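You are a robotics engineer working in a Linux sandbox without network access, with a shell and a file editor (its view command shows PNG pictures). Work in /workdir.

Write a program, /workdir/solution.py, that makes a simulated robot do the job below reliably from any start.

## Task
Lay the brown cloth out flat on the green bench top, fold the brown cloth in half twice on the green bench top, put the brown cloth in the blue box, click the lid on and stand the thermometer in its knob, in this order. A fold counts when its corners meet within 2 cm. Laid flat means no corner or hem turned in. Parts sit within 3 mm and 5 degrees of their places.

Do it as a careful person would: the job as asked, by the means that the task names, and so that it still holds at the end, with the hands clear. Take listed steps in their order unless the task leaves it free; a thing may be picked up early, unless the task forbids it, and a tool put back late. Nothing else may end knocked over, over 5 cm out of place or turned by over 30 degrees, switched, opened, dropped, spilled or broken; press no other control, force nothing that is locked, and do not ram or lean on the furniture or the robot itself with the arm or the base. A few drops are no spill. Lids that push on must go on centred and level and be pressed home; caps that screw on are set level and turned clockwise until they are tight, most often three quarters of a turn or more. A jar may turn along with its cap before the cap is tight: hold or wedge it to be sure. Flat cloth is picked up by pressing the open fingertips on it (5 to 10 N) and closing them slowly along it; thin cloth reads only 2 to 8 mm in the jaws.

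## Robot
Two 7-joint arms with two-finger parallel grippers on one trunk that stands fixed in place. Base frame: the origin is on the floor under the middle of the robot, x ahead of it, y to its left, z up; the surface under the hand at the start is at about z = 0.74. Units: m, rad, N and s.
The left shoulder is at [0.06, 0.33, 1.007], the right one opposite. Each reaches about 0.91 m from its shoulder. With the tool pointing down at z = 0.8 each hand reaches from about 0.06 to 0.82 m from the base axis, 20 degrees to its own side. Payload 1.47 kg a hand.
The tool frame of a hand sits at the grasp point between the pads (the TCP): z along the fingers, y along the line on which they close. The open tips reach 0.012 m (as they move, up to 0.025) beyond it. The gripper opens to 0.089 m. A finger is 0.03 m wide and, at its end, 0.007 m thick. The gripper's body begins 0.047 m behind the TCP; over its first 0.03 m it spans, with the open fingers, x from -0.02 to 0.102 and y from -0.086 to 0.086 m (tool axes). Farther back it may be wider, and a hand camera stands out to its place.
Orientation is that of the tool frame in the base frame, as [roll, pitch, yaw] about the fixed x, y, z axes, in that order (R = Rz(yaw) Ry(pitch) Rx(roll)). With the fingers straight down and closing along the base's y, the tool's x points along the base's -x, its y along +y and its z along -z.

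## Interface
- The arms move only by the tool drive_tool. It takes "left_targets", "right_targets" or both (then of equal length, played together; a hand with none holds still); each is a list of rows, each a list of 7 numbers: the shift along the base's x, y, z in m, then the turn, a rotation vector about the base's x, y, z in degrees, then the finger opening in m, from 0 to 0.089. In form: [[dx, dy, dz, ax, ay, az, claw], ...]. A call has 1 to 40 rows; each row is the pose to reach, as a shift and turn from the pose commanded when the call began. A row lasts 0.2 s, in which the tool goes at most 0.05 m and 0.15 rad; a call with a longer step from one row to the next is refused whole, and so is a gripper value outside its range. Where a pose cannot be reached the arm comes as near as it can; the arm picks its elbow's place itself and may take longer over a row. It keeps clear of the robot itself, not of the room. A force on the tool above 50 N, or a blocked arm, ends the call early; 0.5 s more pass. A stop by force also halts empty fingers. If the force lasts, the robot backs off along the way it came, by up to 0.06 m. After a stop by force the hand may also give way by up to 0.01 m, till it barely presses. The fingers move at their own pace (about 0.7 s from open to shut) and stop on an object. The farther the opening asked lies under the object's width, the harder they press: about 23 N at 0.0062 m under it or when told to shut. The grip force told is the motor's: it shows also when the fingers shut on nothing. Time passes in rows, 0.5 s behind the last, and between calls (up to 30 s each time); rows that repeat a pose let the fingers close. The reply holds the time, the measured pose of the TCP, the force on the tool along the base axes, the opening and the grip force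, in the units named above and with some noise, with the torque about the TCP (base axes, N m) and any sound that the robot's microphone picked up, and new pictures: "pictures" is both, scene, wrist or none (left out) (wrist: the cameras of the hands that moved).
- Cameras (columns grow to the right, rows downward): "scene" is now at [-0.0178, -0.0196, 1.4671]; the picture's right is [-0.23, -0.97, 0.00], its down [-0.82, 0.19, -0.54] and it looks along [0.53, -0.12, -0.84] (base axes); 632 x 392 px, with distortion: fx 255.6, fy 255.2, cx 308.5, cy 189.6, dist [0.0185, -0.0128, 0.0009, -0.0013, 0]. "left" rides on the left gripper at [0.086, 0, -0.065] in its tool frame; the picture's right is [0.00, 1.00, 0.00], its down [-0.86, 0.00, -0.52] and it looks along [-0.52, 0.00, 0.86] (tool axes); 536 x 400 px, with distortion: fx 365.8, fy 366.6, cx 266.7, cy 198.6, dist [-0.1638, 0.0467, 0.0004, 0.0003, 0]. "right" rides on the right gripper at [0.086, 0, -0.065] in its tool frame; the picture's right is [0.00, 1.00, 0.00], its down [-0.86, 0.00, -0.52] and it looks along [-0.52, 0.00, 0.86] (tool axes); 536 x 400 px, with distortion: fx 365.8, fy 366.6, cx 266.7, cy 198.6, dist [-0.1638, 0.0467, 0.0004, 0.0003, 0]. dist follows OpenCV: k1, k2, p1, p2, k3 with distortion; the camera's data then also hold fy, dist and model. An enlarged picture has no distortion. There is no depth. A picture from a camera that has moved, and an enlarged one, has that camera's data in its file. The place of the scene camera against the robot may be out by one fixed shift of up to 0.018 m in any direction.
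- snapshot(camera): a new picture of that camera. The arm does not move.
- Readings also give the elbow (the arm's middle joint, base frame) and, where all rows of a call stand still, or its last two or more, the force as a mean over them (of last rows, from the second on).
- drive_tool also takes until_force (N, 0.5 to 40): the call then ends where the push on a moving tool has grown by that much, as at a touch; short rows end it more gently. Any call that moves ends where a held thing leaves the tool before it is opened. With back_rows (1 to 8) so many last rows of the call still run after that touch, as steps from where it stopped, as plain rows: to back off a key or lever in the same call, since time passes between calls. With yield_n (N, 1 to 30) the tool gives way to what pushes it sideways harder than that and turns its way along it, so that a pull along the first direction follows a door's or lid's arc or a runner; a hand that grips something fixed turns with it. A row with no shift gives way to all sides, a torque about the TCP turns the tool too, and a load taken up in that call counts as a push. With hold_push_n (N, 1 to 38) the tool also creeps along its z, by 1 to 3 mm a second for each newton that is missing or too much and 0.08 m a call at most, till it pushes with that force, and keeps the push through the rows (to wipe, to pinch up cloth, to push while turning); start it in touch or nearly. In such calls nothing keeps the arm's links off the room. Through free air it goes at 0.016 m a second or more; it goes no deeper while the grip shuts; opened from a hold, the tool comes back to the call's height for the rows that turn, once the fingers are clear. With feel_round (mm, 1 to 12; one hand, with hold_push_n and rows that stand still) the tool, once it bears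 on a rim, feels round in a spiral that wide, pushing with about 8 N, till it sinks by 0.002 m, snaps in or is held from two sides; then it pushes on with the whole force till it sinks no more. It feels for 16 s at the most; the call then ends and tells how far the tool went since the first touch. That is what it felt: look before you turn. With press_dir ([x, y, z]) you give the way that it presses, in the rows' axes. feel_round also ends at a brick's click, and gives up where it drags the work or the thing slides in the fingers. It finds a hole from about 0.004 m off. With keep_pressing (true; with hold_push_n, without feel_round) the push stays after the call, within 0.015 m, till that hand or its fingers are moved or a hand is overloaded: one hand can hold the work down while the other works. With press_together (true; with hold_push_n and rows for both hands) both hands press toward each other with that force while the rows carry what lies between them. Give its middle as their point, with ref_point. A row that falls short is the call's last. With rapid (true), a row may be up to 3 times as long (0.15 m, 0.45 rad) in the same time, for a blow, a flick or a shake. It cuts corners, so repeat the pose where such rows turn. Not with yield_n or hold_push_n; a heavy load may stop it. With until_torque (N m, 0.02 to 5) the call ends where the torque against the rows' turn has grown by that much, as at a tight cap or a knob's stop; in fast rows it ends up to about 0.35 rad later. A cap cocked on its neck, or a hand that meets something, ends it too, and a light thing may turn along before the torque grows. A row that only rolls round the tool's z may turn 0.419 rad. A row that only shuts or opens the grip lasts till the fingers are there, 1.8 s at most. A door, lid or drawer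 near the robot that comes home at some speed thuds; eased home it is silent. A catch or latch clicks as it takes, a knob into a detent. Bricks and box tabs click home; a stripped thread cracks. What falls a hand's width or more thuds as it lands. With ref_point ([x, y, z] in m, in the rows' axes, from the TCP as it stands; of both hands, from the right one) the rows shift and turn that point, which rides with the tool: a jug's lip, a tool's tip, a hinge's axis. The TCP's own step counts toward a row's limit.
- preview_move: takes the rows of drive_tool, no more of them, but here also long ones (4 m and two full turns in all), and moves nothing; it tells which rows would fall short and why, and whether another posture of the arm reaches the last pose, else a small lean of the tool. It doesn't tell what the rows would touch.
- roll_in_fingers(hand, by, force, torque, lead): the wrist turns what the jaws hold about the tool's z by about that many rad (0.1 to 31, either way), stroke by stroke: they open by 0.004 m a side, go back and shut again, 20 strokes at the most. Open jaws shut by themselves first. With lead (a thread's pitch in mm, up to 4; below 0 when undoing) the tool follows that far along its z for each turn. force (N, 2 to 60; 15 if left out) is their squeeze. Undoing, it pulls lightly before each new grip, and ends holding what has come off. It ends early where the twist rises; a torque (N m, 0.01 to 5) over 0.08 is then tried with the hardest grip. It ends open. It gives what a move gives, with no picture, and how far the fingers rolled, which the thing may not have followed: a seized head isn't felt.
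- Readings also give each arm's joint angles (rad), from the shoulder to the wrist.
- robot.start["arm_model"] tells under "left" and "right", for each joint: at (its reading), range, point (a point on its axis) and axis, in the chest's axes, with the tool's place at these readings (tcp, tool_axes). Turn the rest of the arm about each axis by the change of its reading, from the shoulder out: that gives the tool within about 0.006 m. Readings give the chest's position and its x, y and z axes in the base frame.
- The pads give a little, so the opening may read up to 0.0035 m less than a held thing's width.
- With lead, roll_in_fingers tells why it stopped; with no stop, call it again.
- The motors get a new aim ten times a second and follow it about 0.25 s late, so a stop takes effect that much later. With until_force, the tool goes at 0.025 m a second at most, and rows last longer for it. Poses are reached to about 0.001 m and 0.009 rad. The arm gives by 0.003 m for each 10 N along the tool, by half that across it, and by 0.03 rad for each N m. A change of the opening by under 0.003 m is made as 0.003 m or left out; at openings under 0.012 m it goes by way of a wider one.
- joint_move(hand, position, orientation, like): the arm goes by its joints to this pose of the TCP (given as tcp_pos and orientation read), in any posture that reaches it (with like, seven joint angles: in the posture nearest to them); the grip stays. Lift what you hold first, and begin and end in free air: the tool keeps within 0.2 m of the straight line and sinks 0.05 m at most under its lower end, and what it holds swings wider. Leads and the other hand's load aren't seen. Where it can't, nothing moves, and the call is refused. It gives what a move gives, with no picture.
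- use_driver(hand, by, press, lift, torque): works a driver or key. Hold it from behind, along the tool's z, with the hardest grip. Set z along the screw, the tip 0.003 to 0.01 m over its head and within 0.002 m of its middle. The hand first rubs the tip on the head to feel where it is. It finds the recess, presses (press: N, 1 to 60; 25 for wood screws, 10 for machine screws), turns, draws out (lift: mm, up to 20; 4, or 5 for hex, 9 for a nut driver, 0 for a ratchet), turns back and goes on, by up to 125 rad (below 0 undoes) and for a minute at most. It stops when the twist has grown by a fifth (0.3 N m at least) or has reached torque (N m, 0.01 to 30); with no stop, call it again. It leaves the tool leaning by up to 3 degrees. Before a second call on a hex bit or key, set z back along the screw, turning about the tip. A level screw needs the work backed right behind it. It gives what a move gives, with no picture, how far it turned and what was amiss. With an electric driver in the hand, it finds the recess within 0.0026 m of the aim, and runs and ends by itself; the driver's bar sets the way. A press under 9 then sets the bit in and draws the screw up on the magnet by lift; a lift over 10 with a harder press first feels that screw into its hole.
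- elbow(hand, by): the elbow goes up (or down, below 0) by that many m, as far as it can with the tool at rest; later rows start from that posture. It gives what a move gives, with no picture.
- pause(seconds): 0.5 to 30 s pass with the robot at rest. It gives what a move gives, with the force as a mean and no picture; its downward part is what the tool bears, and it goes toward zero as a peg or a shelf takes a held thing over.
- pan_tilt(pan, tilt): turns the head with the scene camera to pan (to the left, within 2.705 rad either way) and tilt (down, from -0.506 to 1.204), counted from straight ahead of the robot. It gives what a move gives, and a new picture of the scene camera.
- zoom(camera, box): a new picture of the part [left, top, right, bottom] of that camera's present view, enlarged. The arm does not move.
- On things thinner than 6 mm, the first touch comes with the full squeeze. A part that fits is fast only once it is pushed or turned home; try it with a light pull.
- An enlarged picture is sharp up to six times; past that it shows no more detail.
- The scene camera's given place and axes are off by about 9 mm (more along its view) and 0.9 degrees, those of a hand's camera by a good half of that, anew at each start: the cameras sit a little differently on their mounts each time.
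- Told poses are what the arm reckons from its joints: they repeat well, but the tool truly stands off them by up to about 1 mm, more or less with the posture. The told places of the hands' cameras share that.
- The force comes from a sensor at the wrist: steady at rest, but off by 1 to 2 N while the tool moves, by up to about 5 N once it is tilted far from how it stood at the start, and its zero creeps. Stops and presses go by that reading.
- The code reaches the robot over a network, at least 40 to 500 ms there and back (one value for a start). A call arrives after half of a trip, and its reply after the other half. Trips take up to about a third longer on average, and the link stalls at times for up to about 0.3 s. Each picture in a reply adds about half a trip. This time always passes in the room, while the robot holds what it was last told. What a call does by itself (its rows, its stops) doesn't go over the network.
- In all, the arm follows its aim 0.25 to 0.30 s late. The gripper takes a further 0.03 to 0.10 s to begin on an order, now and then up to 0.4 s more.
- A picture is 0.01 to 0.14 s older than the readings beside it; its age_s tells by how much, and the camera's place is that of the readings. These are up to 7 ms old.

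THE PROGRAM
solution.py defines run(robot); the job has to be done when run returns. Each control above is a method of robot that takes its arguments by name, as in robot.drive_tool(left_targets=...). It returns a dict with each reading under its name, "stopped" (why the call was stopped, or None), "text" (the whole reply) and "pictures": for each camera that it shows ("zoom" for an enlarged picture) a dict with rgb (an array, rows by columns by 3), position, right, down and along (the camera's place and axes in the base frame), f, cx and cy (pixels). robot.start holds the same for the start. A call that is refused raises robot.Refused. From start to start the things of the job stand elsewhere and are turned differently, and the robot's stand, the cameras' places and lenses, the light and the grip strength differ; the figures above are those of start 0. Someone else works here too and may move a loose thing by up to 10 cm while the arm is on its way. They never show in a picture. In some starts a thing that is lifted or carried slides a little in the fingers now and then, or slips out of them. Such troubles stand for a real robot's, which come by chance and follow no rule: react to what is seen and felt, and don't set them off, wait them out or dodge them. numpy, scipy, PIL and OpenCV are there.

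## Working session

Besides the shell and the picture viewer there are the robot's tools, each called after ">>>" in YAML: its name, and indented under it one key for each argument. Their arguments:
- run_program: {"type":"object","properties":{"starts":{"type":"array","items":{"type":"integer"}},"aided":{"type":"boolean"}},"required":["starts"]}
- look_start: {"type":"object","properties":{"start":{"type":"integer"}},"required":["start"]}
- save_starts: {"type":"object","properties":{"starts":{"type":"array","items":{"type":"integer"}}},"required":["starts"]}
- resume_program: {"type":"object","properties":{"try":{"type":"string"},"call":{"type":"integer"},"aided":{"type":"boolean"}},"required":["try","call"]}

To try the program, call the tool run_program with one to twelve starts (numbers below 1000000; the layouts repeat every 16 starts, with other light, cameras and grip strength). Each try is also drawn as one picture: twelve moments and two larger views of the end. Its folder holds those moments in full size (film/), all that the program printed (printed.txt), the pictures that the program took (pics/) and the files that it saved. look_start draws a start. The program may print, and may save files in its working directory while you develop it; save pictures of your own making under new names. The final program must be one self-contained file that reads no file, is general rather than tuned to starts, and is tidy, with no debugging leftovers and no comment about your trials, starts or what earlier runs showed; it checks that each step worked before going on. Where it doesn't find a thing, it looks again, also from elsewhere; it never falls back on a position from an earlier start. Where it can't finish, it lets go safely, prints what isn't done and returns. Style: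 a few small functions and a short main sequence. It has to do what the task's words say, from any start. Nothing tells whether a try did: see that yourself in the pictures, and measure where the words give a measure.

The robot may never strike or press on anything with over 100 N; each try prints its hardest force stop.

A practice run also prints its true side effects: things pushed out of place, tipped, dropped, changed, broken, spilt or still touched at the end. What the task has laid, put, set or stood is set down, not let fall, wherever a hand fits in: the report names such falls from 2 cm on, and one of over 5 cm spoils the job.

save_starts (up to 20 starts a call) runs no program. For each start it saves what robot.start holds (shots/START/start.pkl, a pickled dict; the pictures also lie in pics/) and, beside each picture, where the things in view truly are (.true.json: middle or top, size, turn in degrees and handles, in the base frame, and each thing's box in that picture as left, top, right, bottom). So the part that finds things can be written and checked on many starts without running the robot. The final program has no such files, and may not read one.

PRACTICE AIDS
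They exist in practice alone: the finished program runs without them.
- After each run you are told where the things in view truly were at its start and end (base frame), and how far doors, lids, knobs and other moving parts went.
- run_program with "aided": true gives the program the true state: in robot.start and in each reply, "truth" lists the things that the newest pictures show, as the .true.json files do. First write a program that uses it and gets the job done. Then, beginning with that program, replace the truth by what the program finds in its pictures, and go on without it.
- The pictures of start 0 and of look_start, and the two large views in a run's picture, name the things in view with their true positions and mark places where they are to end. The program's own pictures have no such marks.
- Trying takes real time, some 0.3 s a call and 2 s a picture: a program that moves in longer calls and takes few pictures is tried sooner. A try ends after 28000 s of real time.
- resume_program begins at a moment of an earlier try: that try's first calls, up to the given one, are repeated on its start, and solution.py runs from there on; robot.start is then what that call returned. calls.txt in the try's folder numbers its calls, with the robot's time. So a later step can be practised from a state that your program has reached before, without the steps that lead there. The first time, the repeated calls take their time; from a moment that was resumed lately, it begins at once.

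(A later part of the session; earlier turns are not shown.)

```bash
cd /workdir && cat dev/vision.py dev/outline.py dev/survey.py
```

```text
# ------------------------------------------------------------------ pictures

class View:
    """A picture with its camera; `mount` (shift, then turn, in camera axes) corrects the camera's told place."""

    def __init__(self, picture, camera, mount=np.zeros(6)):
        self.camera, self.rgb = camera, np.asarray(picture["rgb"])
        self.told = np.array(picture["position"], float), Rot.from_matrix(
            np.column_stack([picture[k] for k in ("right", "down", "along")])).as_matrix()
        f = picture["f"]
        self.lens = np.array([[f, 0, picture["cx"]], [0, picture.get("fy", f), picture["cy"]], [0, 0, 1.0]])
        self.dist = np.array(picture.get("dist", np.zeros(5)), float)
        self.correct(mount)
        smooth = cv2.GaussianBlur(self.rgb.astype(np.float32), (0, 0), 0.9) + 4
        red, blue = np.log(smooth[..., 0] / smooth[..., 1]), np.log(smooth[..., 2] / smooth[..., 1])
        greenish = (red < -0.1) & (blue < 0.02) & (red + blue < -0.25) & (smooth[..., 1] > 40)
        bench = np.median(smooth[greenish], axis=0) if greenish.mean() > 0.01 else np.array([105, 137, 118.0])
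        self.red, self.blue = red - np.log(bench[0] / bench[1]), blue - np.log(bench[2] / bench[1])
        self.bright = smooth[..., 1] / bench[1]

    def correct(self, mount):
        pos, axes = self.told
        self.pos, self.axes = pos + axes @ mount[:3], axes @ Rot.from_rotvec(mount[3:]).as_matrix()

    def mask(self, colour):
        red, blue, bright = self.red, self.blue, self.bright
        return {"green": (abs(red) < 0.12) & (abs(blue) < 0.16) & (bright > 0.3),
                "blue": (blue > 0.3) & (blue - red > 0.3),
                "brown": (red > 0.22) & (red - blue > 0.3) & (bright > 0.1),
                "white": (red > 0.12) & (abs(red - blue - 0.1) < 0.22) & (bright > 1.0)}[colour]

    def flat(self, pixels):
        """Pixels as points of the undistorted picture plane at distance 1."""
        pixels = np.asarray(pixels, float).reshape(-1, 1, 2)
        return cv2.undistortPointsIter(pixels, self.lens, self.dist, None, None, (3, 20, 1e-8)).reshape(-1, 2)

    def project(self, points):
        local = (np.atleast_2d(points) - self.pos) @ self.axes
        return local[:, :2] / local[:, 2:]

    def pixels(self, points):
        rays = np.column_stack([self.project(points), np.ones(len(np.atleast_2d(points)))])
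        return cv2.projectPoints(rays, np.zeros(3), np.zeros(3), self.lens, self.dist)[0].reshape(-1, 2)

    def on_plane(self, pixels, z):
        """Where the rays through these pixels meet the level plane at height z, as x and y."""
        flat = self.flat(pixels)
        rays = np.column_stack([flat, np.ones(len(flat))]) @ self.axes.T
        return (self.pos + rays * ((z - self.pos[2]) / np.minimum(rays[:, 2:], -1e-3)))[:, :2]

    def region(self, points):
        """The mask of the pixels that the hull of these points covers."""
        mask = np.zeros(self.rgb.shape[:2], np.uint8)
        cv2.fillConvexPoly(mask, cv2.convexHull(np.clip(self.pixels(points), -5e3, 5e3).astype(np.int32)), 1)
        return mask > 0


def grown(mask, by):
    kernel = cv2.getStructuringElement(cv2.MORPH_ELLIPSE, (2 * abs(by) + 1,) * 2)
    return (cv2.dilate if by > 0 else cv2.erode)(mask.astype(np.uint8), kernel) > 0


def blobs(mask, least=20):
    """The outer contours of a mask, the largest first."""
    found = cv2.findContours(mask.astype(np.uint8), cv2.RETR_EXTERNAL, cv2.CHAIN_APPROX_NONE)[0]
    return [c[:, 0] for c in sorted(found, key=cv2.contourArea, reverse=True) if cv2.contourArea(c) >= least]


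def sharpen(view, contour, weights):
    """Moves contour points along their normals to where the weighted colour falls off outward."""
    tangent = (np.roll(contour, -4, 0) - np.roll(contour, 4, 0)).astype(float)
    outward = tangent[:, ::-1] * [1, -1] / np.maximum(np.linalg.norm(tangent, axis=1, keepdims=True), 1e-6)
    outward *= np.sign(cv2.contourArea(contour, oriented=True))
    steps = np.arange(-3, 3.6, 0.5)
    where = (contour[:, None] + outward[:, None] * steps[:, None]).astype(np.float32)
    channel = cv2.GaussianBlur(view.rgb.astype(np.float32) @ np.float32(weights), (0, 0), 0.7)
    fall = np.maximum(-np.diff(cv2.remap(channel, where[..., 0], where[..., 1], cv2.INTER_LINEAR)), 0) ** 3 + 1e-6
    return contour + outward * (fall @ (steps[1:] - 0.25) / fall.sum(1))[:, None]


def edge_points(view, colour, weights, around):
    """Sub-pixel points where the largest blob of this colour, within the given points' hull, meets the bench."""
    found = blobs(grown(grown(view.mask(colour) & view.region(around), 2), -2), 100)
    if not found:
        raise Failed("nothing %s where it was expected" % colour)
    contour, (rows, columns) = found[0], view.rgb.shape[:2]
    keep = grown(grown(view.mask("green"), -2), 7)[contour[:, 1], contour[:, 0]]
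    keep &= (contour.min(1) > 4) & (contour[:, 0] < columns - 5) & (contour[:, 1] < rows - 5)
    return view.flat(sharpen(view, contour, weights)[keep][::3])


def square(place, side, *heights):
    """The corners of a square at place (x, y, yaw in degrees), at each of these heights."""
    corners = [place[:2] + side / np.sqrt(2) * direction(place[2] + 45 + 90 * k) for k in range(4)]
    return np.array([at(c, z) for z in heights for c in corners])


def outside(view, points, solid):
    """How far, in pixels, picture-plane points lie outside the silhouette of a convex solid."""
    shown = view.project(solid)
    hull = shown[cv2.convexHull(shown.astype(np.float32), returnPoints=False)[:, 0]]
    normals = (np.roll(hull, -1, 0) - hull)[:, ::-1] * [1, -1]
    normals /= np.maximum(np.linalg.norm(normals, axis=1, keepdims=True), 1e-12)
    return (points @ normals.T - (hull * normals).sum(1)).max(1) * view.lens[0, 0]


# ------------------------------------------------------------------ the cloth's outline

SPACING = 0.002


def cloth_outline(view):
    """The cloth's outline on the bench, counter-clockwise, a point every SPACING; None if it isn't in view."""
    found = blobs(grown(grown(view.mask("brown"), 2), -2), 300)
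    if not found:
        return None
    line = view.on_plane(sharpen(view, found[0], (1, -1, 0)), BENCH + 0.002)
    line = gaussian_filter1d(line, 1.5, axis=0, mode="wrap")
    if cv2.contourArea(np.float32(line), oriented=True) < 0:
        line = line[::-1]
    line = np.vstack([line, line[:1]])
    run = np.r_[0, np.cumsum(np.linalg.norm(np.diff(line, axis=0), axis=1))]
    return np.column_stack([np.interp(np.arange(0, run[-1], SPACING), run, c) for c in line.T])


def bend(line, span):
    """The left turn, in degrees, between the chords to `span` points behind and ahead."""
    behind, ahead = line - np.roll(line, span, 0), np.roll(line, -span, 0) - line
    return (heading(ahead.T) - heading(behind.T) + 180) % 360 - 180


def tips(view, line):
    """The outline's outward tips, each with its two edges' directions and how much it looks like a free corner."""
    shade = np.log(cv2.GaussianBlur(view.rgb[..., 0].astype(np.float32), (0, 0), 1.5) + 4)
    creases = np.hypot(*np.gradient(shade))
    inner = grown(view.mask("brown"), -5)
    turning = bend(line, 8)
    found = []
    for i in np.flatnonzero((turning > 30) & (turning == maximum_filter1d(turning, 17, mode="wrap"))):
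        point = lambda k: line[(i + k) % len(line)]
        ahead, behind = unit(point(14) - point(3)), unit(point(-14) - point(-3))
        angle = np.degrees(np.arccos(ahead @ behind))
        crooked = sum(np.degrees(np.arccos(np.clip(unit(point(24 * s) - point(13 * s)) @ e, -1, 1)))
                      for s, e in ((1, ahead), (-1, behind)))
        patch = inner & view.region([at(point(0) + 0.045 * direction(a), BENCH) for a in range(0, 360, 45)])
        rough = np.percentile(creases[patch], 90) if patch.any() else 1.0
        doubt = abs(angle - 90) / 45 + min(crooked, 60) / 120 + min(rough / 0.05, 1.0)
        found.append(SimpleNamespace(index=i, pos=point(0), ahead=ahead, behind=behind, angle=angle,
                                     doubt=doubt, rough=rough, crooked=crooked))
    return found


# ------------------------------------------------------------------ finding the things

BOX_SIDE, BOX_RIM, BOX_FILL = 0.222, 0.102, 0.058
LID_SIDE, LID_PLATE, LID_HEIGHT = 0.23, (0.008, 0.012), 0.04
SOLIDS = {"box": (BOX_SIDE, BENCH, BENCH + BOX_RIM), "lid": (LID_SIDE, BENCH + LID_PLATE[0], BENCH + LID_PLATE[1])}
COLOURS = {"box": ("blue", (0, -1, 1)), "lid": ("white", (1, 0, 0))}


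def solid(name, place, margin=0.0):
    side, *heights = SOLIDS[name]
    return square(place, side + 2 * margin, *heights)


def edges_of(view, name, place, margin=0.04):
    return edge_points(view, *COLOURS[name], solid(name, place, margin))


def robust_fit(residuals, start, scale):
    for loss, width in (("soft_l1", 5.0), ("cauchy", 0.5)):
        start = least_squares(residuals, start, loss=loss, f_scale=width, x_scale=scale, max_nfev=40).x
    return start


def fit_place(name, sightings, guess):
    """The x, y and yaw at which the thing's silhouette fits these (view, edge points) best, and the misfit."""
    residuals = lambda place: np.concatenate([outside(v, points, solid(name, place)) for v, points in sightings])
    fits = [robust_fit(residuals, np.r_[guess[:2], guess[2] + turn], [0.01, 0.01, 5]) for turn in (0, 45)]
    best = min(fits, key=lambda place: np.abs(residuals(place)).mean())
    return best, np.median(np.abs(residuals(best)))


def bench_outline(view):
    found = blobs(grown(view.mask("green"), -1), 2000)
    if not found:
        raise Failed("the bench is not in view")
    outline = view.on_plane(found[0], BENCH)
    return cv2.boxPoints(cv2.minAreaRect(np.float32(outline))).astype(float)


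def spot(view, name, bench):
    """The rough middle of the box (the largest blue thing) or of the lid (a small blue thing on white)."""
    above = view.region([at(p, BENCH) for p in bench])
    for contour in blobs(grown(view.mask("blue") & above, 1), 15):
        z = BENCH + (0.06 if name == "box" else 0.026)
        middle, radius = cv2.minEnclosingCircle(np.float32(view.on_plane(contour, z)))
        if name == "box" and radius > 0.1:
            return np.r_[middle, 0]
        around = view.region(square(np.r_[middle, 0], 0.15, BENCH))
        if name == "lid" and radius < 0.05 and view.mask("white")[around].mean() > 0.45:
            return np.r_[middle, 0]
    raise Failed("the %s is not in view" % name)


def locate(rig, world, name, scene=None):
    """Finds the box or the lid in an enlarged scene picture; gives its place and the sighting."""
    scene = scene or rig.look("scene")
    guess = spot(scene, name, world.bench)
    view = rig.zoom(scene, solid(name, guess, 0.07))
    sighting = view, edges_of(view, name, guess, 0.08)
    return fit_place(name, [sighting], guess)[0], sighting


def eye_pose(hand, target, distance, yaw, lean=(0, 0)):
    """The pose whose camera sees the target from that distance, above the fingers in the picture."""
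    pose = Pose([0, 0, 0], yaw, lean)
    camera = target - distance * pose.rot.apply([-np.sin(0.40), 0, np.cos(0.40)])
    return pose.but(pos=camera - pose.rot.apply([0.086, 0, -0.065]))


def reach_lean(hand, point, spare=0.0):
    """How far the fingers must point away from the shoulder to reach a point."""
    away = point[:2] - [0.06, 0.33 * SIDE[hand]]
    upright = 0.69 - 2.0 * max(point[2] - 0.9, 0) ** 2
    return unit(away) * np.clip((np.linalg.norm(away) + spare - upright) / 0.0038, 0, 45)


def calibrate(rig, places, sightings):
    """Fits the three cameras' mounts together with the places of box and lid; gives the worst view's misfit."""
    cameras, names = list(rig.mounts), list(places)
    spread = np.concatenate([[0.012] * 6 if c == "scene" else [0.004] * 3 + [0.006] * 3 for c in cameras])

    def misfits(x):
        for name, view, points in sightings:
            view.correct(x[:18].reshape(3, 6)[cameras.index(view.camera)])
            yield outside(view, points, solid(name, x[18:].reshape(2, 3)[names.index(name)]))

    x = robust_fit(lambda x: np.concatenate([*misfits(x), x[:18] / spread]),
                   np.concatenate([np.zeros(18), *places.values()]), np.r_[spread, [0.005, 0.005, 1] * 2])
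    rig.mounts = dict(zip(cameras, x[:18].reshape(3, 6)))
    places.update(zip(names, x[18:].reshape(2, 3)))
    return max(np.median(np.abs(m)) for m in misfits(x))


def survey(rig):
    """Finds bench, box and lid, and calibrates the cameras on them."""
    scene = rig.look("scene")
    world = SimpleNamespace(bench=bench_outline(scene))
    places, sightings = {}, []
    for name in SOLIDS:
        places[name], sighting = locate(rig, world, name, scene)
        sightings.append((name, *sighting))
    watched = {"left": ("lid", 0.34), "right": ("box", 0.34)}
    for yaw in (180, 90, 0):
        poses = {}
        for hand, (name, distance) in watched.items():
            target = at(places[name], SOLIDS[name][2])
            lean = reach_lean(hand, at(target, 1.05), 0.03) * 0.7
            poses[hand] = eye_pose(hand, target, distance, yaw * SIDE[hand], lean)
        rig.move(poses, rest=2, pictures="wrist")
        for hand, (name, _) in watched.items():
            view = View(rig.last["pictures"][hand], hand)
            sightings.append((name, view, edges_of(view, name, places[name], 0.05)))
    misfit = calibrate(rig, places, sightings)
    dbg("calibrated", misfit, places, rig.mounts)  #DBG
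    if misfit > 1.0:
        raise Failed("the pictures of box and lid do not agree")
    scene.correct(rig.mounts["scene"])
    world.bench, world.box, world.lid = bench_outline(scene), places["box"], places["lid"]
    return world
```

```bash
cd /workdir && cat dev/cloth.py dev/lid.py dev/e3.py; cat dev/off.py tops.py lg.sh mont.py
```

```text
# ------------------------------------------------------------------ handling the cloth

CLOTH = 0.30
TIP = 0.025            # how far nearly shut fingertips reach beyond the TCP
JAW = 0.04             # the opening with which cloth is pinched


def see_cloth(rig, world):
    """An enlarged scene picture of the cloth, and its outline."""
    scene = rig.look("scene")
    found = blobs(scene.mask("brown") & grown(scene.region([at(p, BENCH) for p in world.bench]), 8), 100)
    if not found:
        raise Failed("the cloth is not in view")
    points = scene.on_plane(found[0], BENCH)
    view = rig.zoom(scene, [at(p, BENCH) for d in range(0, 360, 90) for p in points + 0.025 * direction(d)])
    line = cloth_outline(view)
    dbg_cloth(); dbg_save("cloth", (view, line, TRUTH.get("brown cloth")))  #DBG
    return view, line


def footprint(pose):
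    """The hand and its camera, seen from above, as points round their outline."""
    half = 0.048 + pose.grip / 2
    shape = [(-0.04, -0.03), (-0.02, -half), (0.02, -half), (0.112, -0.025), (0.112, 0.025), (0.02, half),
             (-0.02, half), (-0.04, 0.03)]
    return pose.rot.apply([(x, y, -0.07) for x, y in shape])[:, :2] + pose.pos[:2]


def gap(a, b):
    """The distance between two convex outlines; below zero where they overlap."""
    ways = np.array([direction(d) for d in range(0, 360, 5)]).T
    return ((a @ ways).min(0) - (b @ ways).max(0)).max()


def pinch_poses(world, wanted):
    """Poses for pinching at {hand: (point, closing direction)}, turned no more than clearance needs, and a cost."""
    box = square(world.box, BOX_SIDE, 0)[:, :2]
    options = []
    for hand, (point, closing) in wanted.items():
        options.append([])
        for off in (0, 20, -20, 40, -40, 60, -60, 90):
            for flip in (90, -90):
                pose = Pose(at(point, BENCH + TIP), wrist_yaw(hand, heading(closing) + flip + off), grip=JAW)
                awkward = abs(pose.yaw - 120 * SIDE[hand])
                cost = abs(off) / 30 + awkward / 600 + 200 * max(0, 0.012 - gap(footprint(pose), box))
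                if abs(pose.yaw - 150 * SIDE[hand]) < 165:
                    options[-1].append((cost, pose))

    def total(choice):
        near = gap(footprint(choice[0][1]), footprint(choice[1][1])) if len(choice) > 1 else 1
        return sum(cost for cost, _ in choice) + 200 * max(0, 0.015 - near)

    best = min(itertools.product(*options), key=total)
    return {hand: pose for hand, (_, pose) in zip(wanted, best)}, total(best)


def pinch(rig, poses):
    """Presses the open fingertips on the cloth and closes them along it."""
    rig.move({h: [p.but(pos=at(p.pos, 0.93)), p.moved([0, 0, 0.03])] for h, p in poses.items()})
    rig.move({h: p.moved([0, 0, 0.004]) for h, p in poses.items()}, step=0.012)
    closing = [1, 1, 1, 1, 0.86, 0.72, 0.58, 0.44, 0.3, 0.15, 0, 0, 0]
    rig.call("drive_tool", hold_push_n=7,
             **{h + "_targets": [[0, 0, 0, 0, 0, 0, p.grip * k] for k in closing] for h, p in poses.items()})
    rig.grip.update({h: 0.0 for h in poses})


def stretch_of(hand, point):
    return np.linalg.norm(point[:2] - [0.06, 0.33 * SIDE[hand]])


def corner_pinch(tip):
    inward = unit(tip.ahead + tip.behind)
    return tip.pos + (P["bite"] - JAW / 2) * inward, inward


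def hem_grips(view, line, world):
    """The two tips of the outline that most likely are the ends of one hem, as pinch poses."""
    found, wiggle = tips(view, line), np.abs(bend(line, 4)) / 4
    choices = []
    for a, b in itertools.permutations(found, 2):
        between = np.arange(a.index, a.index + (b.index - a.index) % len(line)) % len(line)
        apart, length = np.linalg.norm(a.pos - b.pos), len(between) * SPACING
        if apart > 0.14 and length < 0.45:
            cost = a.doubt + b.doubt + abs(length - 0.28) * 8 + wiggle[between[8:-8]].sum() / 400
            for hands in (("left", "right"), ("right", "left")):
                ends = dict(zip(hands, [(a, a.ahead, a.behind), (b, b.behind, b.ahead)]))
                reach = max(stretch_of(h, e[0].pos) for h, e in ends.items())
                if reach < 0.71 and ends["left"][0].pos[1] > ends["right"][0].pos[1] - 0.3 * apart:
                    choices.append((cost + reach, ends))
    choices.sort(key=lambda c: c[0])
    dbg("hem", [(round(c, 2), e["left"][0].pos, e["right"][0].pos) for c, e in choices[:3]])  #DBG
    ends = choices[0][1]
    poses = pinch_poses(world, {h: corner_pinch(e[0]) for h, e in ends.items()})[0]
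    return poses, {h: laid_yaw(h, poses[h].yaw, hem, other) for h, (_, hem, other) in ends.items()}


def laid_yaw(hand, yaw, hem, other):
    """The yaw at which a pinched corner lies as it should, with its hem across and the cloth ahead of it."""
    turned = yaw + (-90 * SIDE[hand] - heading(hem) + 180) % 360 - 180
    if (hem[0] * other[1] - hem[1] * other[0]) * SIDE[hand] < 0:
        turned -= 2 * ((turned + 180) % 180 - 90)
    return SIDE[hand] * np.clip(SIDE[hand] * turned, -10, 310)


def hang_and_lay(rig, world, yaws):
    """Lifts the pinched hem, draws it taut and lays the cloth down toward the robot."""
    near, y = world.cloth_place - [CLOTH / 2, 0]
    far, top = near + CLOTH + 0.03, BENCH + TIP + CLOTH
    now = {h: rig.pose(h) for h in SIDE}
    middle, across = (now["left"].pos + now["right"].pos) / 2, now["left"].pos - now["right"].pos
    half, angle = np.linalg.norm(across) / 2 - 0.005, heading(across)

    def held(x, z, lean=0, part=1.0, wide=None):
        """Both hands, `part` of the way from how they pinched to side by side."""
        centre = np.array([x, middle[1] + part * (y - middle[1]), z])
        arm = at(direction(angle + part * (90 - angle)) * (wide or half), 0)
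        return {h: Pose(centre + SIDE[h] * arm, now[h].yaw + part * (yaws[h] - now[h].yaw), (lean, 0), 0.0)
                for h in SIDE}

    def through(*steps):
        return {h: [s[h] for s in steps] for h in SIDE}

    x = np.clip(middle[0], 0.42, 0.52)
    rig.go(through(held(middle[0], 0.86, part=0), held(middle[0], 0.95, part=0),
                   *[held(middle[0] + k * (x - middle[0]), 0.95 + 0.14 * k, part=k) for k in (0.25, 0.5, 0.75, 1)]),
           step=0.025)
    rig.move(held(x, 1.09, wide=0.22), step=0.01, until_force=P["taut"])
    half = (rig.pose("left").pos[1] - rig.pose("right").pos[1]) / 2 - 0.002
    dbg("half", half)  #DBG
    lean = max(np.linalg.norm(reach_lean(h, p.pos)) for h, p in held(far, top + 0.02).items())
    rig.go(held(far, top + 0.02, lean), step=0.025, rest=2, pictures="scene")
    low = BENCH + TIP + 0.004
    rig.go(through(held(far, top - 0.01, lean), held(near + 0.07, low + 0.025, P["lean"]), held(near + 0.01, low, P["lean"])), step=0.02, pictures="wrist")
    end = held(near + 0.01, low, P["lean"])
    rig.go({h: p.but(grip=0.016) for h, p in end.items()}, rest=2, pictures="wrist")
    rig.go({h: [p.moved([-0.025, 0.025 * SIDE[h], 0.002], grip=0.016), p.moved([-0.03, 0.03 * SIDE[h], 0.04], grip=0.016)]
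            for h, p in end.items()}, step=0.012)


# ------------------------------------------------------------------ the lid

KNOB = 0.028


def small_things(world, scene):
    """Outlines, on the bench, of what stands there besides box, lid and cloth."""
    inner = world.bench.mean(0) + (world.bench - world.bench.mean(0)) * 0.97
    mask = scene.region([at(p, BENCH) for p in inner]) & ~scene.mask("green") & ~grown(scene.mask("brown"), 3)
    for name in SOLIDS:
        mask &= ~scene.region(solid(name, getattr(world, name), 0.012))
    outlines = [scene.on_plane(c, BENCH) for c in blobs(grown(grown(mask, -1), 1), 25)]
    return [o for o in outlines if np.ptp(o, axis=0).max() < 0.22]


def on_bench(world, points, margin):
    return all(cv2.pointPolygonTest(np.float32(world.bench), (float(p[0]), float(p[1])), True) > margin for p in points)


def knob_grip(hand, place, foot=BENCH, yaw=None):
    """The pose that holds the lid by its knob, leaning about the closing line if the reach calls for it."""
    point = at(place, foot + LID_PLATE[1] + TIP + 0.004)
    lean = reach_lean(hand, point)
    if np.linalg.norm(lean) > 0:
        yaw = wrist_yaw(hand, heading(lean) + 180)
    point[2] += 0.012 * np.sin(np.radians(np.linalg.norm(lean)))
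    return Pose(point - at(unit(lean + 1e-9), 0) * 0.015 * np.sin(np.radians(np.linalg.norm(lean))), yaw, lean, 0.06)


def take_lid(rig, world, hand, yaw):
    grip = knob_grip(hand, world.lid, yaw=yaw)
    rig.go({hand: [grip.but(pos=at(grip.pos, 0.93)), grip.moved([0, 0, 0.05])]})
    rig.go({hand: grip}, step=0.02)
    rig.go({hand: grip.but(grip=0.0)}, rest=3)
    if abs(rig.width(hand) - KNOB) > 0.006:
        raise Failed("the knob is not in the fingers")
    return grip.but(grip=0.0)


def shift_lid(rig, world, place, obstacles):
    """Carries the lid low over the bench with the left hand and sets it down at a new place."""
    grip = take_lid(rig, world, "left", 150)
    swept = np.vstack([solid("lid", p)[:, :2] for p in (world.lid, place)])
    lift = np.array([0, 0, 0.012 if all(gap(swept, o) > 0.01 for o in obstacles) else 0.058])
    turn = Rot.from_euler("z", place[2] - world.lid[2], degrees=True)
    goal = Pose(at(place, 0) + turn.apply(grip.pos - at(world.lid, 0)), grip.yaw + place[2] - world.lid[2],
                turn.apply(at(grip.lean, 0))[:2], 0.0)
    rig.go({"left": [grip.moved(lift), goal.moved(lift), goal.moved([0, 0, 0.006])]}, step=0.025)
    rig.move({"left": goal.moved([0, 0, -0.006])}, step=0.004, until_force=3)
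    here = rig.pose("left").but(grip=0.06)
    rig.go({"left": here}, rest=2)
    rig.go({"left": here.moved([0, 0, 0.06])})


def clear_lid(rig, world):
    """Moves the lid aside if it lies where the cloth is to be spread."""
    needed = square(np.r_[world.cloth_place + [0.02, 0], 0], CLOTH + 0.12, 0)[:, :2]
    if gap(solid("lid", world.lid)[:, :2], needed) > 0:
        return
    obstacles = small_things(world, rig.look("scene"))
    options = []
    for dx, dy, yaw in itertools.product(np.arange(-0.12, 0.2, 0.02), np.arange(0, 0.36, 0.02),
                                         (world.lid[2], 90 * round(world.lid[2] / 90))):
        place = np.r_[world.lid[:2] + [dx, dy], yaw]
        corners = solid("lid", place)[:, :2]
        if on_bench(world, corners, 0.005) and stretch_of("left", place) < 0.7:
            crowded = sum(max(0, 0.02 - gap(corners, o)) for o in obstacles) * 5 + max(0, 0.015 - gap(corners, needed))
            options.append((20 * crowded + np.hypot(dx, dy) + abs(yaw - world.lid[2]) / 1000, place))
    place = min(options, key=lambda o: o[0])[1]
    dbg("lid to", place, [o.mean(0) for o in obstacles])  #DBG
    shift_lid(rig, world, place, obstacles)
    rig.park("left")
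    world.lid = locate(rig, world, "lid")[0]

P={}
def run(robot):
    global JAW
    rig=Rig(robot); dbg_truth(robot.start)
    for h in SIDE: rig.reset_posture(h)
    world=survey(rig)
    world.cloth_place=np.array([max(0.37,world.bench[:,0].min()+0.05)+0.15, world.box[1]+0.111+0.07+0.15])
    rig.park()
    clear_lid(rig,world)
    dbg_state(rig,world)
    for k in range(3):
        P.update(bite=0.032 if k==0 else 0.022,taut=2.5,lean=0)
        view,line=see_cloth(rig,world)
        try:
            poses,yaws=hem_grips(view,line,world)
            pinch(rig,poses)
            hang_and_lay(rig,world,yaws)
        except Failed as e:
            dbg('FAILED',e); rig.move({h:rig.pose(h).but(grip=0.04) for h in SIDE},rest=2)
        rig.park()
    see_cloth(rig,world)
    print('real',_time.time()-_T0)
# offline helpers
import pickle,glob,sys,os
for f in ('core','dbg','vision','outline','survey','cloth','lid','thermo'):
    if os.path.exists(f'/workdir/dev/{f}.py'): exec(open(f'/workdir/dev/{f}.py').read())
dbg=print
def load_view(d):
    p=dict(rgb=d['rgb'],position=d['told'][0],right=d['told'][1][:,0],down=d['told'][1][:,1],along=d['told'][1][:,2],f=d['lens'][0,0],fy=d['lens'][1,1],cx=d['lens'][0,2],cy=d['lens'][1,2],dist=d['dist'])
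    v=View(p,d['camera']); v.pos,v.axes=d['pos'],d['axes']; return v
def load(f):
    return [load_view(o) if isinstance(o,dict) and 'told' in o else o for o in pickle.load(open(f,'rb'))]
def tile(T,cols,out='/workdir/pics/a.png',size=None):
    if size: T=[cv2.resize(t,size,interpolation=cv2.INTER_AREA) for t in T]
    while len(T)%cols: T.append(np.zeros_like(T[0]))
    cv2.imwrite(out,np.vstack([np.hstack(T[i:i+cols]) for i in range(0,len(T),cols)])[...,::-1])
def topdown(v,c,half=0.2,n=360,z=0.742):
    g=np.linspace(half,-half,n); X,Y=np.meshgrid(g+c[0],g+c[1],indexing='ij')
    px=v.pixels(np.c_[X.ravel(),Y.ravel(),np.full(n*n,z)]).reshape(n,n,2).astype(np.float32)
    return cv2.remap(v.rgb,px[...,0],px[...,1],cv2.INTER_LINEAR)
exec(open('/workdir/dev/off.py').read())
cols=int(sys.argv[1]); n=int(sys.argv[2]); T=[]
for d in sys.argv[3:]:
    fs=sorted(glob.glob(d+'/*_cloth.pkl')) if os.path.isdir(d) else [d]
    for f in fs:
        v,line,tr=load(f); c=(line.min(0)+line.max(0))/2; half=max(0.12,np.ptp(line,axis=0).max()/2+0.02)
        im=topdown(v,c,half,n)
        if tr:
            for P in tr['own_corners']:
                cv2.circle(im,(int((c[1]+half-P[1])/(2*half)*n),int((c[0]+half-P[0])/(2*half)*n)),2,(255,0,0),-1)
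        cv2.putText(im,f.split('/')[-2].split('_',1)[1]+' '+f.split('/')[-1][:3]+(' %.2f'%tr['lies_open'] if tr else ''),(3,14),0,0.45,(255,255,0),1); T.append(im)
tile(T,cols)
#!/bin/bash
# lg.sh run from to
awk -v a=$2 -v b=$3 'match($0,/^\[[0-9]+\]/){n=substr($0,2,RLENGTH-2)+0} n>=a&&n<=b' /workdir/runs/$1/log.txt | grep -v -e '^STATE' -e 'snapshot t=' -e 'zoom t=' | sed -e "s/the force on the tool changed by as much as was asked; the commanded pose now lies on the row's line, as far along as the tool got/FORCE/; s/out of reach, approached as far as the arm can/SHORT/; s/np.float64//g; s/array//g; s/, /,/g" | cut -c1-${4:-300}
import sys,glob
from PIL import Image, ImageDraw
def mont(files,out,cols=3,w=536):
    ims=[Image.open(f).convert('RGB') for f in files]
    ims=[i.resize((w,int(i.height*w/i.width))) for i in ims]
    h=max(i.height for i in ims)
    rows=(len(ims)+cols-1)//cols
    M=Image.new('RGB',(w*cols,h*rows))
    for k,i in enumerate(ims):
        ImageDraw.Draw(i).text((3,3),'/'.join(files[k].split('/')[-3:]).replace('/pics','').replace('.png',''),fill=(255,255,0))
        M.paste(i,((k%cols)*w,(k//cols)*h))
    M.save(out)
if __name__=='__main__':
    mont(sys.argv[4:],sys.argv[1],int(sys.argv[2]),int(sys.argv[3]))
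```

```bash
cd /workdir && ls runs runs/008_start4 runs/008_start4/pics; ./lg.sh 008_start4 20 200 260; python3 tops.py 4 300 runs/008_*
```

```text
runs:
002_start0
002_start1
002_start15
003_start4
004_start0
004_start1
004_start2
004_start3
005_start10
005_start11
005_start12
005_start13
005_start14
005_start15
005_start4
005_start5
005_start6
005_start7
005_start8
005_start9
006_start1
006_start4
006_start7
006_start8
007_start1
007_start4
007_start7
007_start8
008_start12
008_start4
008_start7
008_start8

runs/008_start4:
001_cloth.pkl
002_cloth.pkl
003_cloth.pkl
004_cloth.pkl
calls.txt
film
film.png
log.txt
pics
printed.txt
solution.py

runs/008_start4/pics:
000_left.json
000_left.png
000_right.json
000_right.png
000_scene.json
000_scene.png
003_scene.json
003_scene.png
004_zoom.json
004_zoom.png
005_zoom.json
005_zoom.png
006_left.json
006_left.png
006_right.json
006_right.png
007_left.json
007_left.png
007_right.json
007_right.png
009_left.json
009_left.png
009_right.json
009_right.png
014_scene.json
014_scene.png
015_zoom.json
015_zoom.png
024_scene.json
024_scene.png
025_left.json
025_left.png
025_right.json
025_right.png
027_left.json
027_left.png
027_right.json
027_right.png
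031_scene.json
031_scene.png
032_zoom.json
032_zoom.png
041_scene.json
041_scene.png
042_left.json
042_left.png
042_right.json
042_right.png
046_scene.json
046_scene.png
047_zoom.json
047_zoom.png
056_scene.json
056_scene.png
057_left.json
057_left.png
057_right.json
057_right.png
061_scene.json
061_scene.png
062_zoom.json
062_zoom.png
[20] go<hang_and_lay  t=56.3 | l [0.3796,0.1491,0.7689] y231 l[0,0] F[-0.5,-0.8,0.0] w0.0023 | r [0.3801,-0.1388,0.7699] y-160 l[0,0] F[0.2,0.6,2.4] w0.002
[21] go<hang_and_lay  t=57.7 | l [0.3797,0.149,0.7689] y231 l[0,0] F[-0.5,-0.1,-0.2] w0.0164 | r [0.38,-0.1391,0.7684] y-160 l[0,0] F[-0.1,-0.1,0.2] w0.016
[22] go<hang_and_lay  t=60.0 | l [0.3499,0.179,0.8097] y231 l[0,0] F[-0.4,-0.1,-0.1] w0.0164 | r [0.3494,-0.1696,0.8087] y-160 l[0,0] F[0.1,-0.1,0.1] w0.016
[23] park  t=65.0 | l [0.3504,0.441,1.0999] y90 l[0,0] F[-0.3,-0.2,0.0] w0.0888 q[0.8,-0.9,-0.7,2.1,-0.5,1.7,-1.4] | r [0.3503,-0.4395,1.1] y-90 l[0,0] F[0.1,-0.2,0.1] w0.0888 q[0.4,-0.7,-0.5,2.2,-0.3,1.6,-1.6]
   TRUE cloth  [[0.689,0.186,0.741],[0.687,-0.138,0.742],[0.377,-0.148,0.751],[0.371,0.162,0.741]] 0.98 0.753
hem [((2.05),([0.6884,0.1854]),([ 0.6884,-0.1387])),((2.28),([ 0.3841,-0.1506]),([ 0.6884,-0.1387])),((2.29),([0.6884,0.1854]),([0.3792,0.1713]))]
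[26] pinch  t=70.4 | l [0.6869,0.1838,0.7948] y137 l[0,0] F[-0.5,-0.5,-0.1] w0.04 | r [0.6867,-0.1365,0.7959] y-137 l[0,0] F[0.1,0.0,0.0] w0.0396
[27] pinch  t=72.5 | l [0.6871,0.1834,0.7701] y137 l[0,0] F[-0.4,-0.5,0.0] w0.04 | r [0.6876,-0.1385,0.7676] y-137 l[0,0] F[0.0,-0.2,0.1] w0.0396
[28] pinch  t=77.2 | l [0.6885,0.181,0.7659] y136 l[0,0] F[-0.9,-2.3,6.4] w0.0 | r [0.6882,-0.1346,0.7656] y-137 l[0,0] F[-0.3,3.4,6.2] w0.0012
[29] go<hang_and_lay  t=82.7 | l [0.5188,0.1605,1.084] y45 l[0,0] F[-0.9,-0.2,-0.2] w0.0 | r [0.5192,-0.152,1.0848] y-47 l[0,0] F[-0.2,0.1,-0.3] w0.0012
[30] hang_and_lay  t=86.0 | l [0.52,0.2252,1.0891] y45 l[0,0] F[-0.4,-0.4,-0.2] w0.0 | r [0.5195,-0.215,1.0899] y-47 l[0,0] F[0.0,0.1,-0.1] w0.0012
half 0.21810000000000002
[31] go<hang_and_lay  t=88.7 | l [0.7,0.2226,1.0855] y45 l[8,0] F[-0.5,-0.2,-0.2] w0.0 | r [0.7003,-0.2125,1.0851] y-47 l[7,0] F[-0.3,-0.3,0.0] w0.0012
[32] go<hang_and_lay  t=93.3 | l [0.4744,0.2235,0.8291] y45 l[1,0] F[-0.4,-0.3,-1.0] w0.0 | r [0.4979,-0.2096,0.8665] y-47 l[6,1] F[-2.3,0.4,3.9] w0.0012 stops so far: 1,the hardest at 55 N stopped in row 20 (right hand): the force on the tool passed its limit
FAILED a move was cut short: stopped in row 20 (right hand): the force on the tool passed its limit at 55 N (the readings are from after the stop); the commanded pose is now the measured one
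[33]   t=95.2 | l [0.4754,0.2231,0.8301] y45 l[1,0] F[-0.9,-0.2,0.0] w0.04 | r [0.4983,-0.2111,0.8667] y-47 l[6,1] F[-0.4,0.1,3.8] w0.0408 stops so far: 1,the hardest at 55 N
[34] park  t=97.9 | l [0.35,0.4403,1.099] y90 l[0,0] F[-0.2,-0.6,-0.5] w0.0884 q[0.6,-0.7,-0.6,2.2,-0.4,1.6,-1.5] | r [0.3496,-0.4399,1.0985] y-90 l[0,0] F[0.1,-0.3,0.1] w0.0888 q[0.1,-0.6,-0.3,2.2,-0.2,1.5,-1.7] stops so far: 1,the hardest at 55 N
   TRUE cloth  [[0.691,-0.203,0.745],[0.493,-0.188,0.764],[0.739,-0.228,0.741],[0.518,-0.114,0.741]] 0.34 0.814
hem [((4.16),([ 0.5078,-0.1976]),([ 0.6604,-0.2915])),((4.26),([ 0.5175,-0.1139]),([ 0.7451,-0.1995])),((4.72),([ 0.5078,-0.1976]),([ 0.6507,-0.2453]))]
[37] pinch  t=105.2 | l [0.5087,-0.2112,0.8557] y283 l[1,-3] F[-0.9,-0.2,3.3] w0.0497 | r [0.662,-0.2904,0.813] y-215 l[0,0] F[0.0,-0.4,-1.6] w0.0396 stops so far: 2,the hardest at 55 N stopped in row 29 (left hand): the force on the tool passed its limit at 5
[38] pinch  t=106.5 | l [0.5099,-0.2107,0.8482] y283 l[1,-3] F[-0.3,1.2,2.4] w0.0387 | r [0.662,-0.2904,0.8036] y-215 l[0,0] F[-0.2,-0.2,-0.3] w0.0396 stops so far: 3,the hardest at 55 N stopped in row 4 (left hand): the force on the tool passed its limit at 5
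[39] pinch  t=108.5 | l [0.5114,-0.2101,0.8493] y283 l[2,-3] F[-1.9,1.5,2.2] w0.0335 | r [0.6626,-0.29,0.7861] y-215 l[0,0] F[0.0,0.0,0.0] w0.0348 stops so far: 3,the hardest at 55 N stopped in row 5 (left hand): the held thing left the tool; the commanded pos
[40] go<hang_and_lay  t=110.6 | l [0.5103,-0.2092,0.9291] y283 l[0,0] F[-0.6,-0.1,-0.2] w0.0248 | r [0.6628,-0.2904,0.9492] y-215 l[0,0] F[-0.1,0.0,-0.2] w0.0 left hand SHORT: row 7 (row 7: the arm is stretched; short by 0.02 m and 0.0 rad) stops so far: 3,the
[41] hang_and_lay  t=127.0 | l [0.5187,0.1603,1.0659] y231 l[0,0] F[-0.6,-0.3,-0.2] w0.0248 | r [0.5409,-0.2262,1.0698] y-219 l[0,0] F[-0.3,-0.2,-0.1] w0.0 stops so far: 3,the hardest at 55 N
[42] hang_and_lay  t=130.5 | l [0.5195,0.2251,1.0889] y222 l[0,0] F[-0.2,-0.3,-0.7] w0.0248 | r [0.5195,-0.2151,1.0909] y-220 l[0,0] F[-0.2,-0.3,0.0] w0.0 stops so far: 3,the hardest at 55 N
half 0.21810000000000002
[43] go<hang_and_lay  t=133.2 | l [0.7007,0.2237,1.0853] y222 l[8,0] F[-0.5,-0.4,-0.2] w0.0248 | r [0.7001,-0.2131,1.0849] y-220 l[8,0] F[-0.3,-0.1,0.2] w0.0 stops so far: 3,the hardest at 55 N
[44] go<hang_and_lay  t=137.8 | l [0.4729,0.2224,0.8276] y222 l[1,0] F[-1.4,-0.4,-1.0] w0.0248 | r [0.4979,-0.2108,0.8654] y-220 l[6,0] F[-3.2,0.1,4.4] w0.0 stops so far: 4,the hardest at 55 N stopped in row 20 (right hand): the force on the tool passed its li
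FAILED a move was cut short: stopped in row 20 (right hand): the force on the tool passed its limit at 50 N (the readings are from after the stop); the commanded pose is now the measured one
[45]   t=140.1 | l [0.4745,0.2217,0.8289] y222 l[1,0] F[-0.6,0.0,-0.3] w0.0396 | r [0.4984,-0.2107,0.8674] y-220 l[6,0] F[-0.2,0.0,4.0] w0.04 stops so far: 4,the hardest at 55 N
[46] park  t=144.9 | l [0.3493,0.4401,1.1002] y90 l[0,0] F[0.0,-0.5,0.1] w0.0888 q[0.5,-0.7,-0.6,2.2,-0.4,1.6,-1.5] | r [0.3501,-0.4403,1.0966] y-90 l[0,0] F[-0.3,0.0,0.0] w0.0888 q[0.5,-0.7,-0.6,2.2,-0.4,1.6,-1.5] stops so far: 4,the hardest at 55 N
   TRUE cloth  [[0.691,-0.203,0.745],[0.494,-0.194,0.759],[0.74,-0.225,0.741],[0.518,-0.114,0.741]] 0.34 0.81
```

View /workdir/pics/a.png

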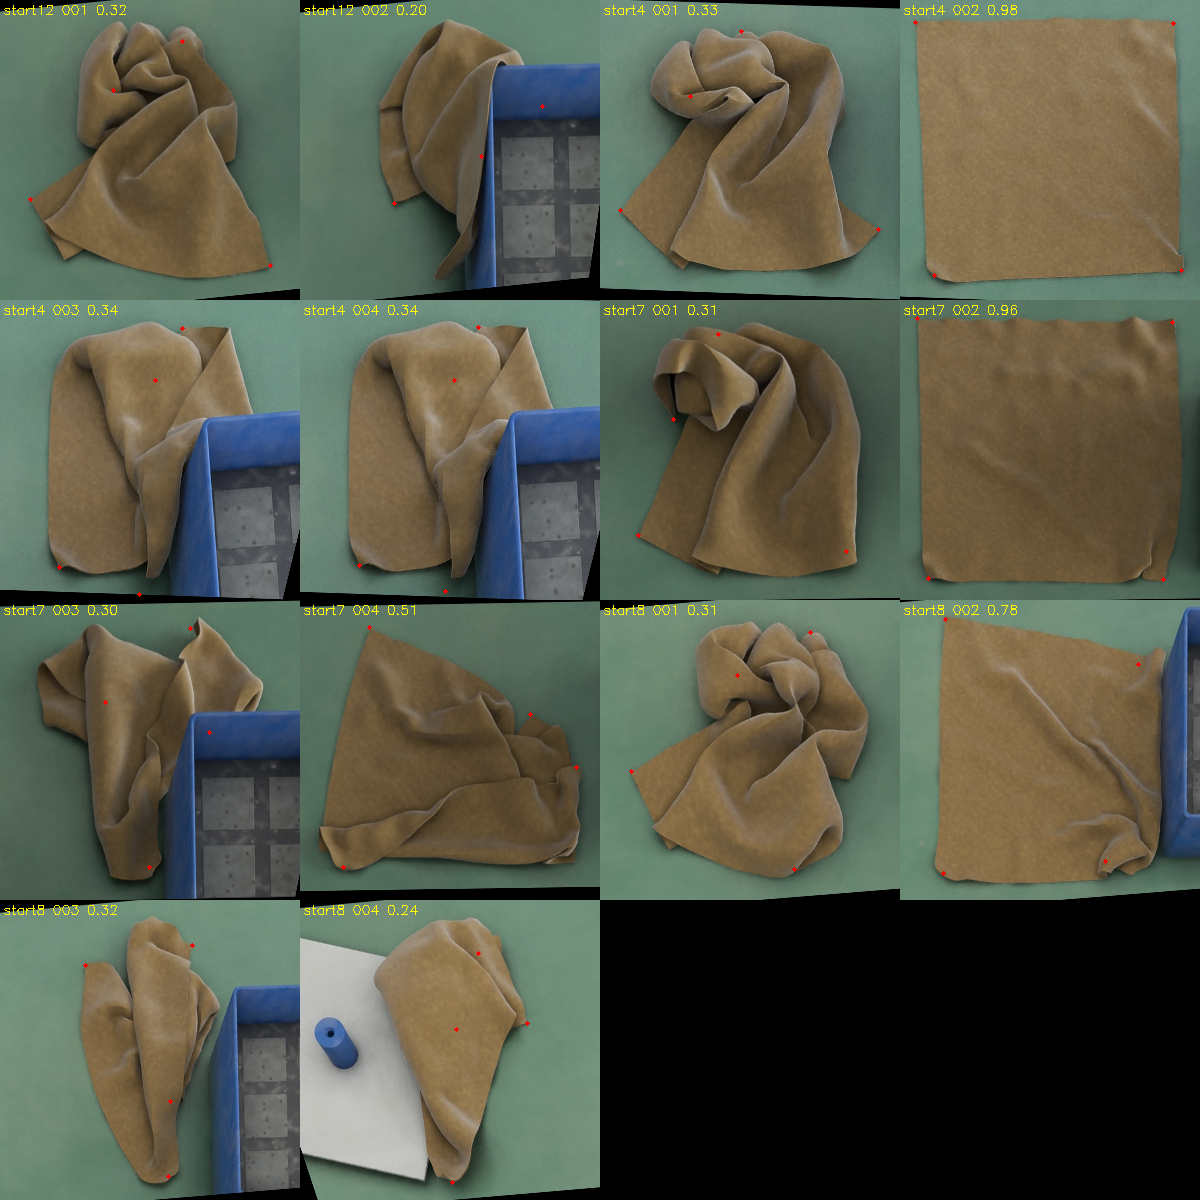

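View /workdir/start0/pics/000_scene.png

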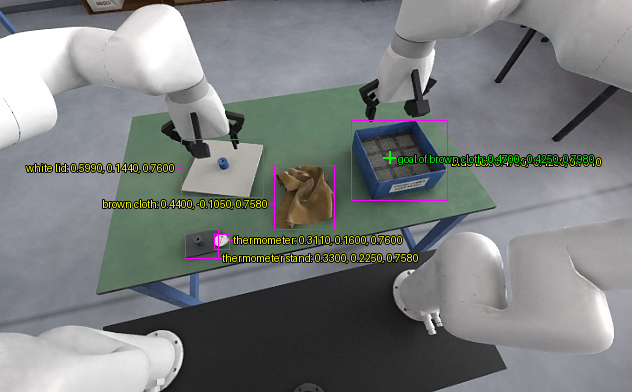

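```bash
cd /workdir && ls runs/008_start7/pics | grep png | tr '\n' ' '; python3 mont.py pics/a.png 3 500 runs/008_start4/pics/024_scene.png runs/008_start4/pics/025_left.png runs/008_start4/pics/025_right.png runs/008_start4/pics/032_zoom.png runs/008_start4/pics/027_left.png runs/008_start4/pics/027_right.png; grep -h 'pinch ' runs/008_start{7,8,12}/log.txt | grep -v 'w0.04 \|w0.039' | cut -c1-200
```

```text
000_left.png 000_right.png 000_scene.png 004_scene.png 005_zoom.png 006_zoom.png 007_left.png 007_right.png 008_left.png 008_right.png 010_left.png 010_right.png 014_scene.png 026_scene.png 027_zoom.png 028_scene.png 029_zoom.png 038_scene.png 039_left.png 039_right.png 041_left.png 041_right.png 045_scene.png 046_zoom.png 055_scene.png 056_left.png 056_right.png 062_scene.png 063_zoom.png 072_scene.png 073_left.png 073_right.png 074_left.png 074_right.png 079_scene.png 080_zoom.png [25] pinch  t=53.1 | l [0.3576, 0.1594, 0.7953] y199 l[0, 0] F[-0.1, 0.1, 0.3] w0.0403 | r [0.3373, -0.0122, 0.7953] y-37 l[0, 0] F[0.0, 0.0, -0.3] w0.04
[26] pinch  t=54.5 | l [0.3575, 0.1592, 0.7693] y199 l[0, 0] F[0.0, -0.1, 0.1] w0.0403 | r [0.3375, -0.0135, 0.7686] y-37 l[0, 0] F[0.0, -0.3, 0.2] w0.04
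[27] pinch  t=64.0 | l [0.3584, 0.1577, 0.7661] y199 l[0, -1] F[-0.8, -1.2, 6.9] w0.0026 | r [0.3393, -0.011, 0.7678] y-38 l[1, 0] F[-0.2, 0.5, 7.2] w0.0038
[39] pinch  t=104.8 | l [0.6668, 0.1819, 0.7662] y137 l[0, 0] F[-3.0, -1.3, 6.4] w0.0 | r [0.3521, 0.1736, 0.7658] y-133 l[0, 1] F[3.3, -0.4, 6.5] w0.0019
[51] pinch  t=149.7 | l [0.498, -0.1112, 0.7669] y250 l[0, 0] F[-0.5, -0.4, 7.8] w0.0019 | r [0.6701, -0.2534, 0.7687] y-232 l[1, 0] F[0.4, 0.9, 6.7] w0.0067 stops so far: 1, the hardest at 72 N
[27] pinch  t=58.2 | l [0.3645, 0.1472, 0.7658] y165 l[0, 0] F[-0.2, -0.3, 4.5] w0.0025 | r [0.309, -0.0193, 0.7665] y-31 l[0, 1] F[1.0, -0.1, 7.1] w0.0068
[37] pinch  t=90.0 | l [0.6035, 0.1027, 0.7959] y128 l[0, 1] F[-0.3, 0.0, 0.0] w0.0403 | r [0.295, 0.114, 0.7955] y-153 l[0, 0] F[0.5, 0.0, 0.0] w0.0403
[38] pinch  t=91.4 | l [0.6029, 0.1011, 0.7692] y128 l[0, 0] F[-0.2, 0.1, 0.1] w0.0403 | r [0.2951, 0.114, 0.7691] y-153 l[0, 0] F[0.2, -0.2, 0.2] w0.0403
[39] pinch  t=100.7 | l [0.6028, 0.1, 0.7659] y128 l[0, 0] F[-5.0, 0.6, 7.8] w0.0015 | r [0.299, 0.1143, 0.7664] y-153 l[0, 0] F[4.0, -0.7, 7.5] w0.0025
[52] pinch  t=145.6 | l [0.3749, -0.0865, 0.7658] y246 l[0, 0] F[2.3, -0.5, 7.0] w0.0019 | r [0.6411, -0.0128, 0.766] y-49 l[0, 0] F[-1.3, -1.3, 6.9] w0.0
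[27] pinch  t=52.5 | l [0.4933, 0.1305, 0.7674] y168 l[0, 0] F[-0.7, -2.4, 6.2] w0.0 | r [0.4439, -0.0645, 0.7654] y-32 l[1, 1] F[0.9, 2.3, 6.6] w0.0016
```

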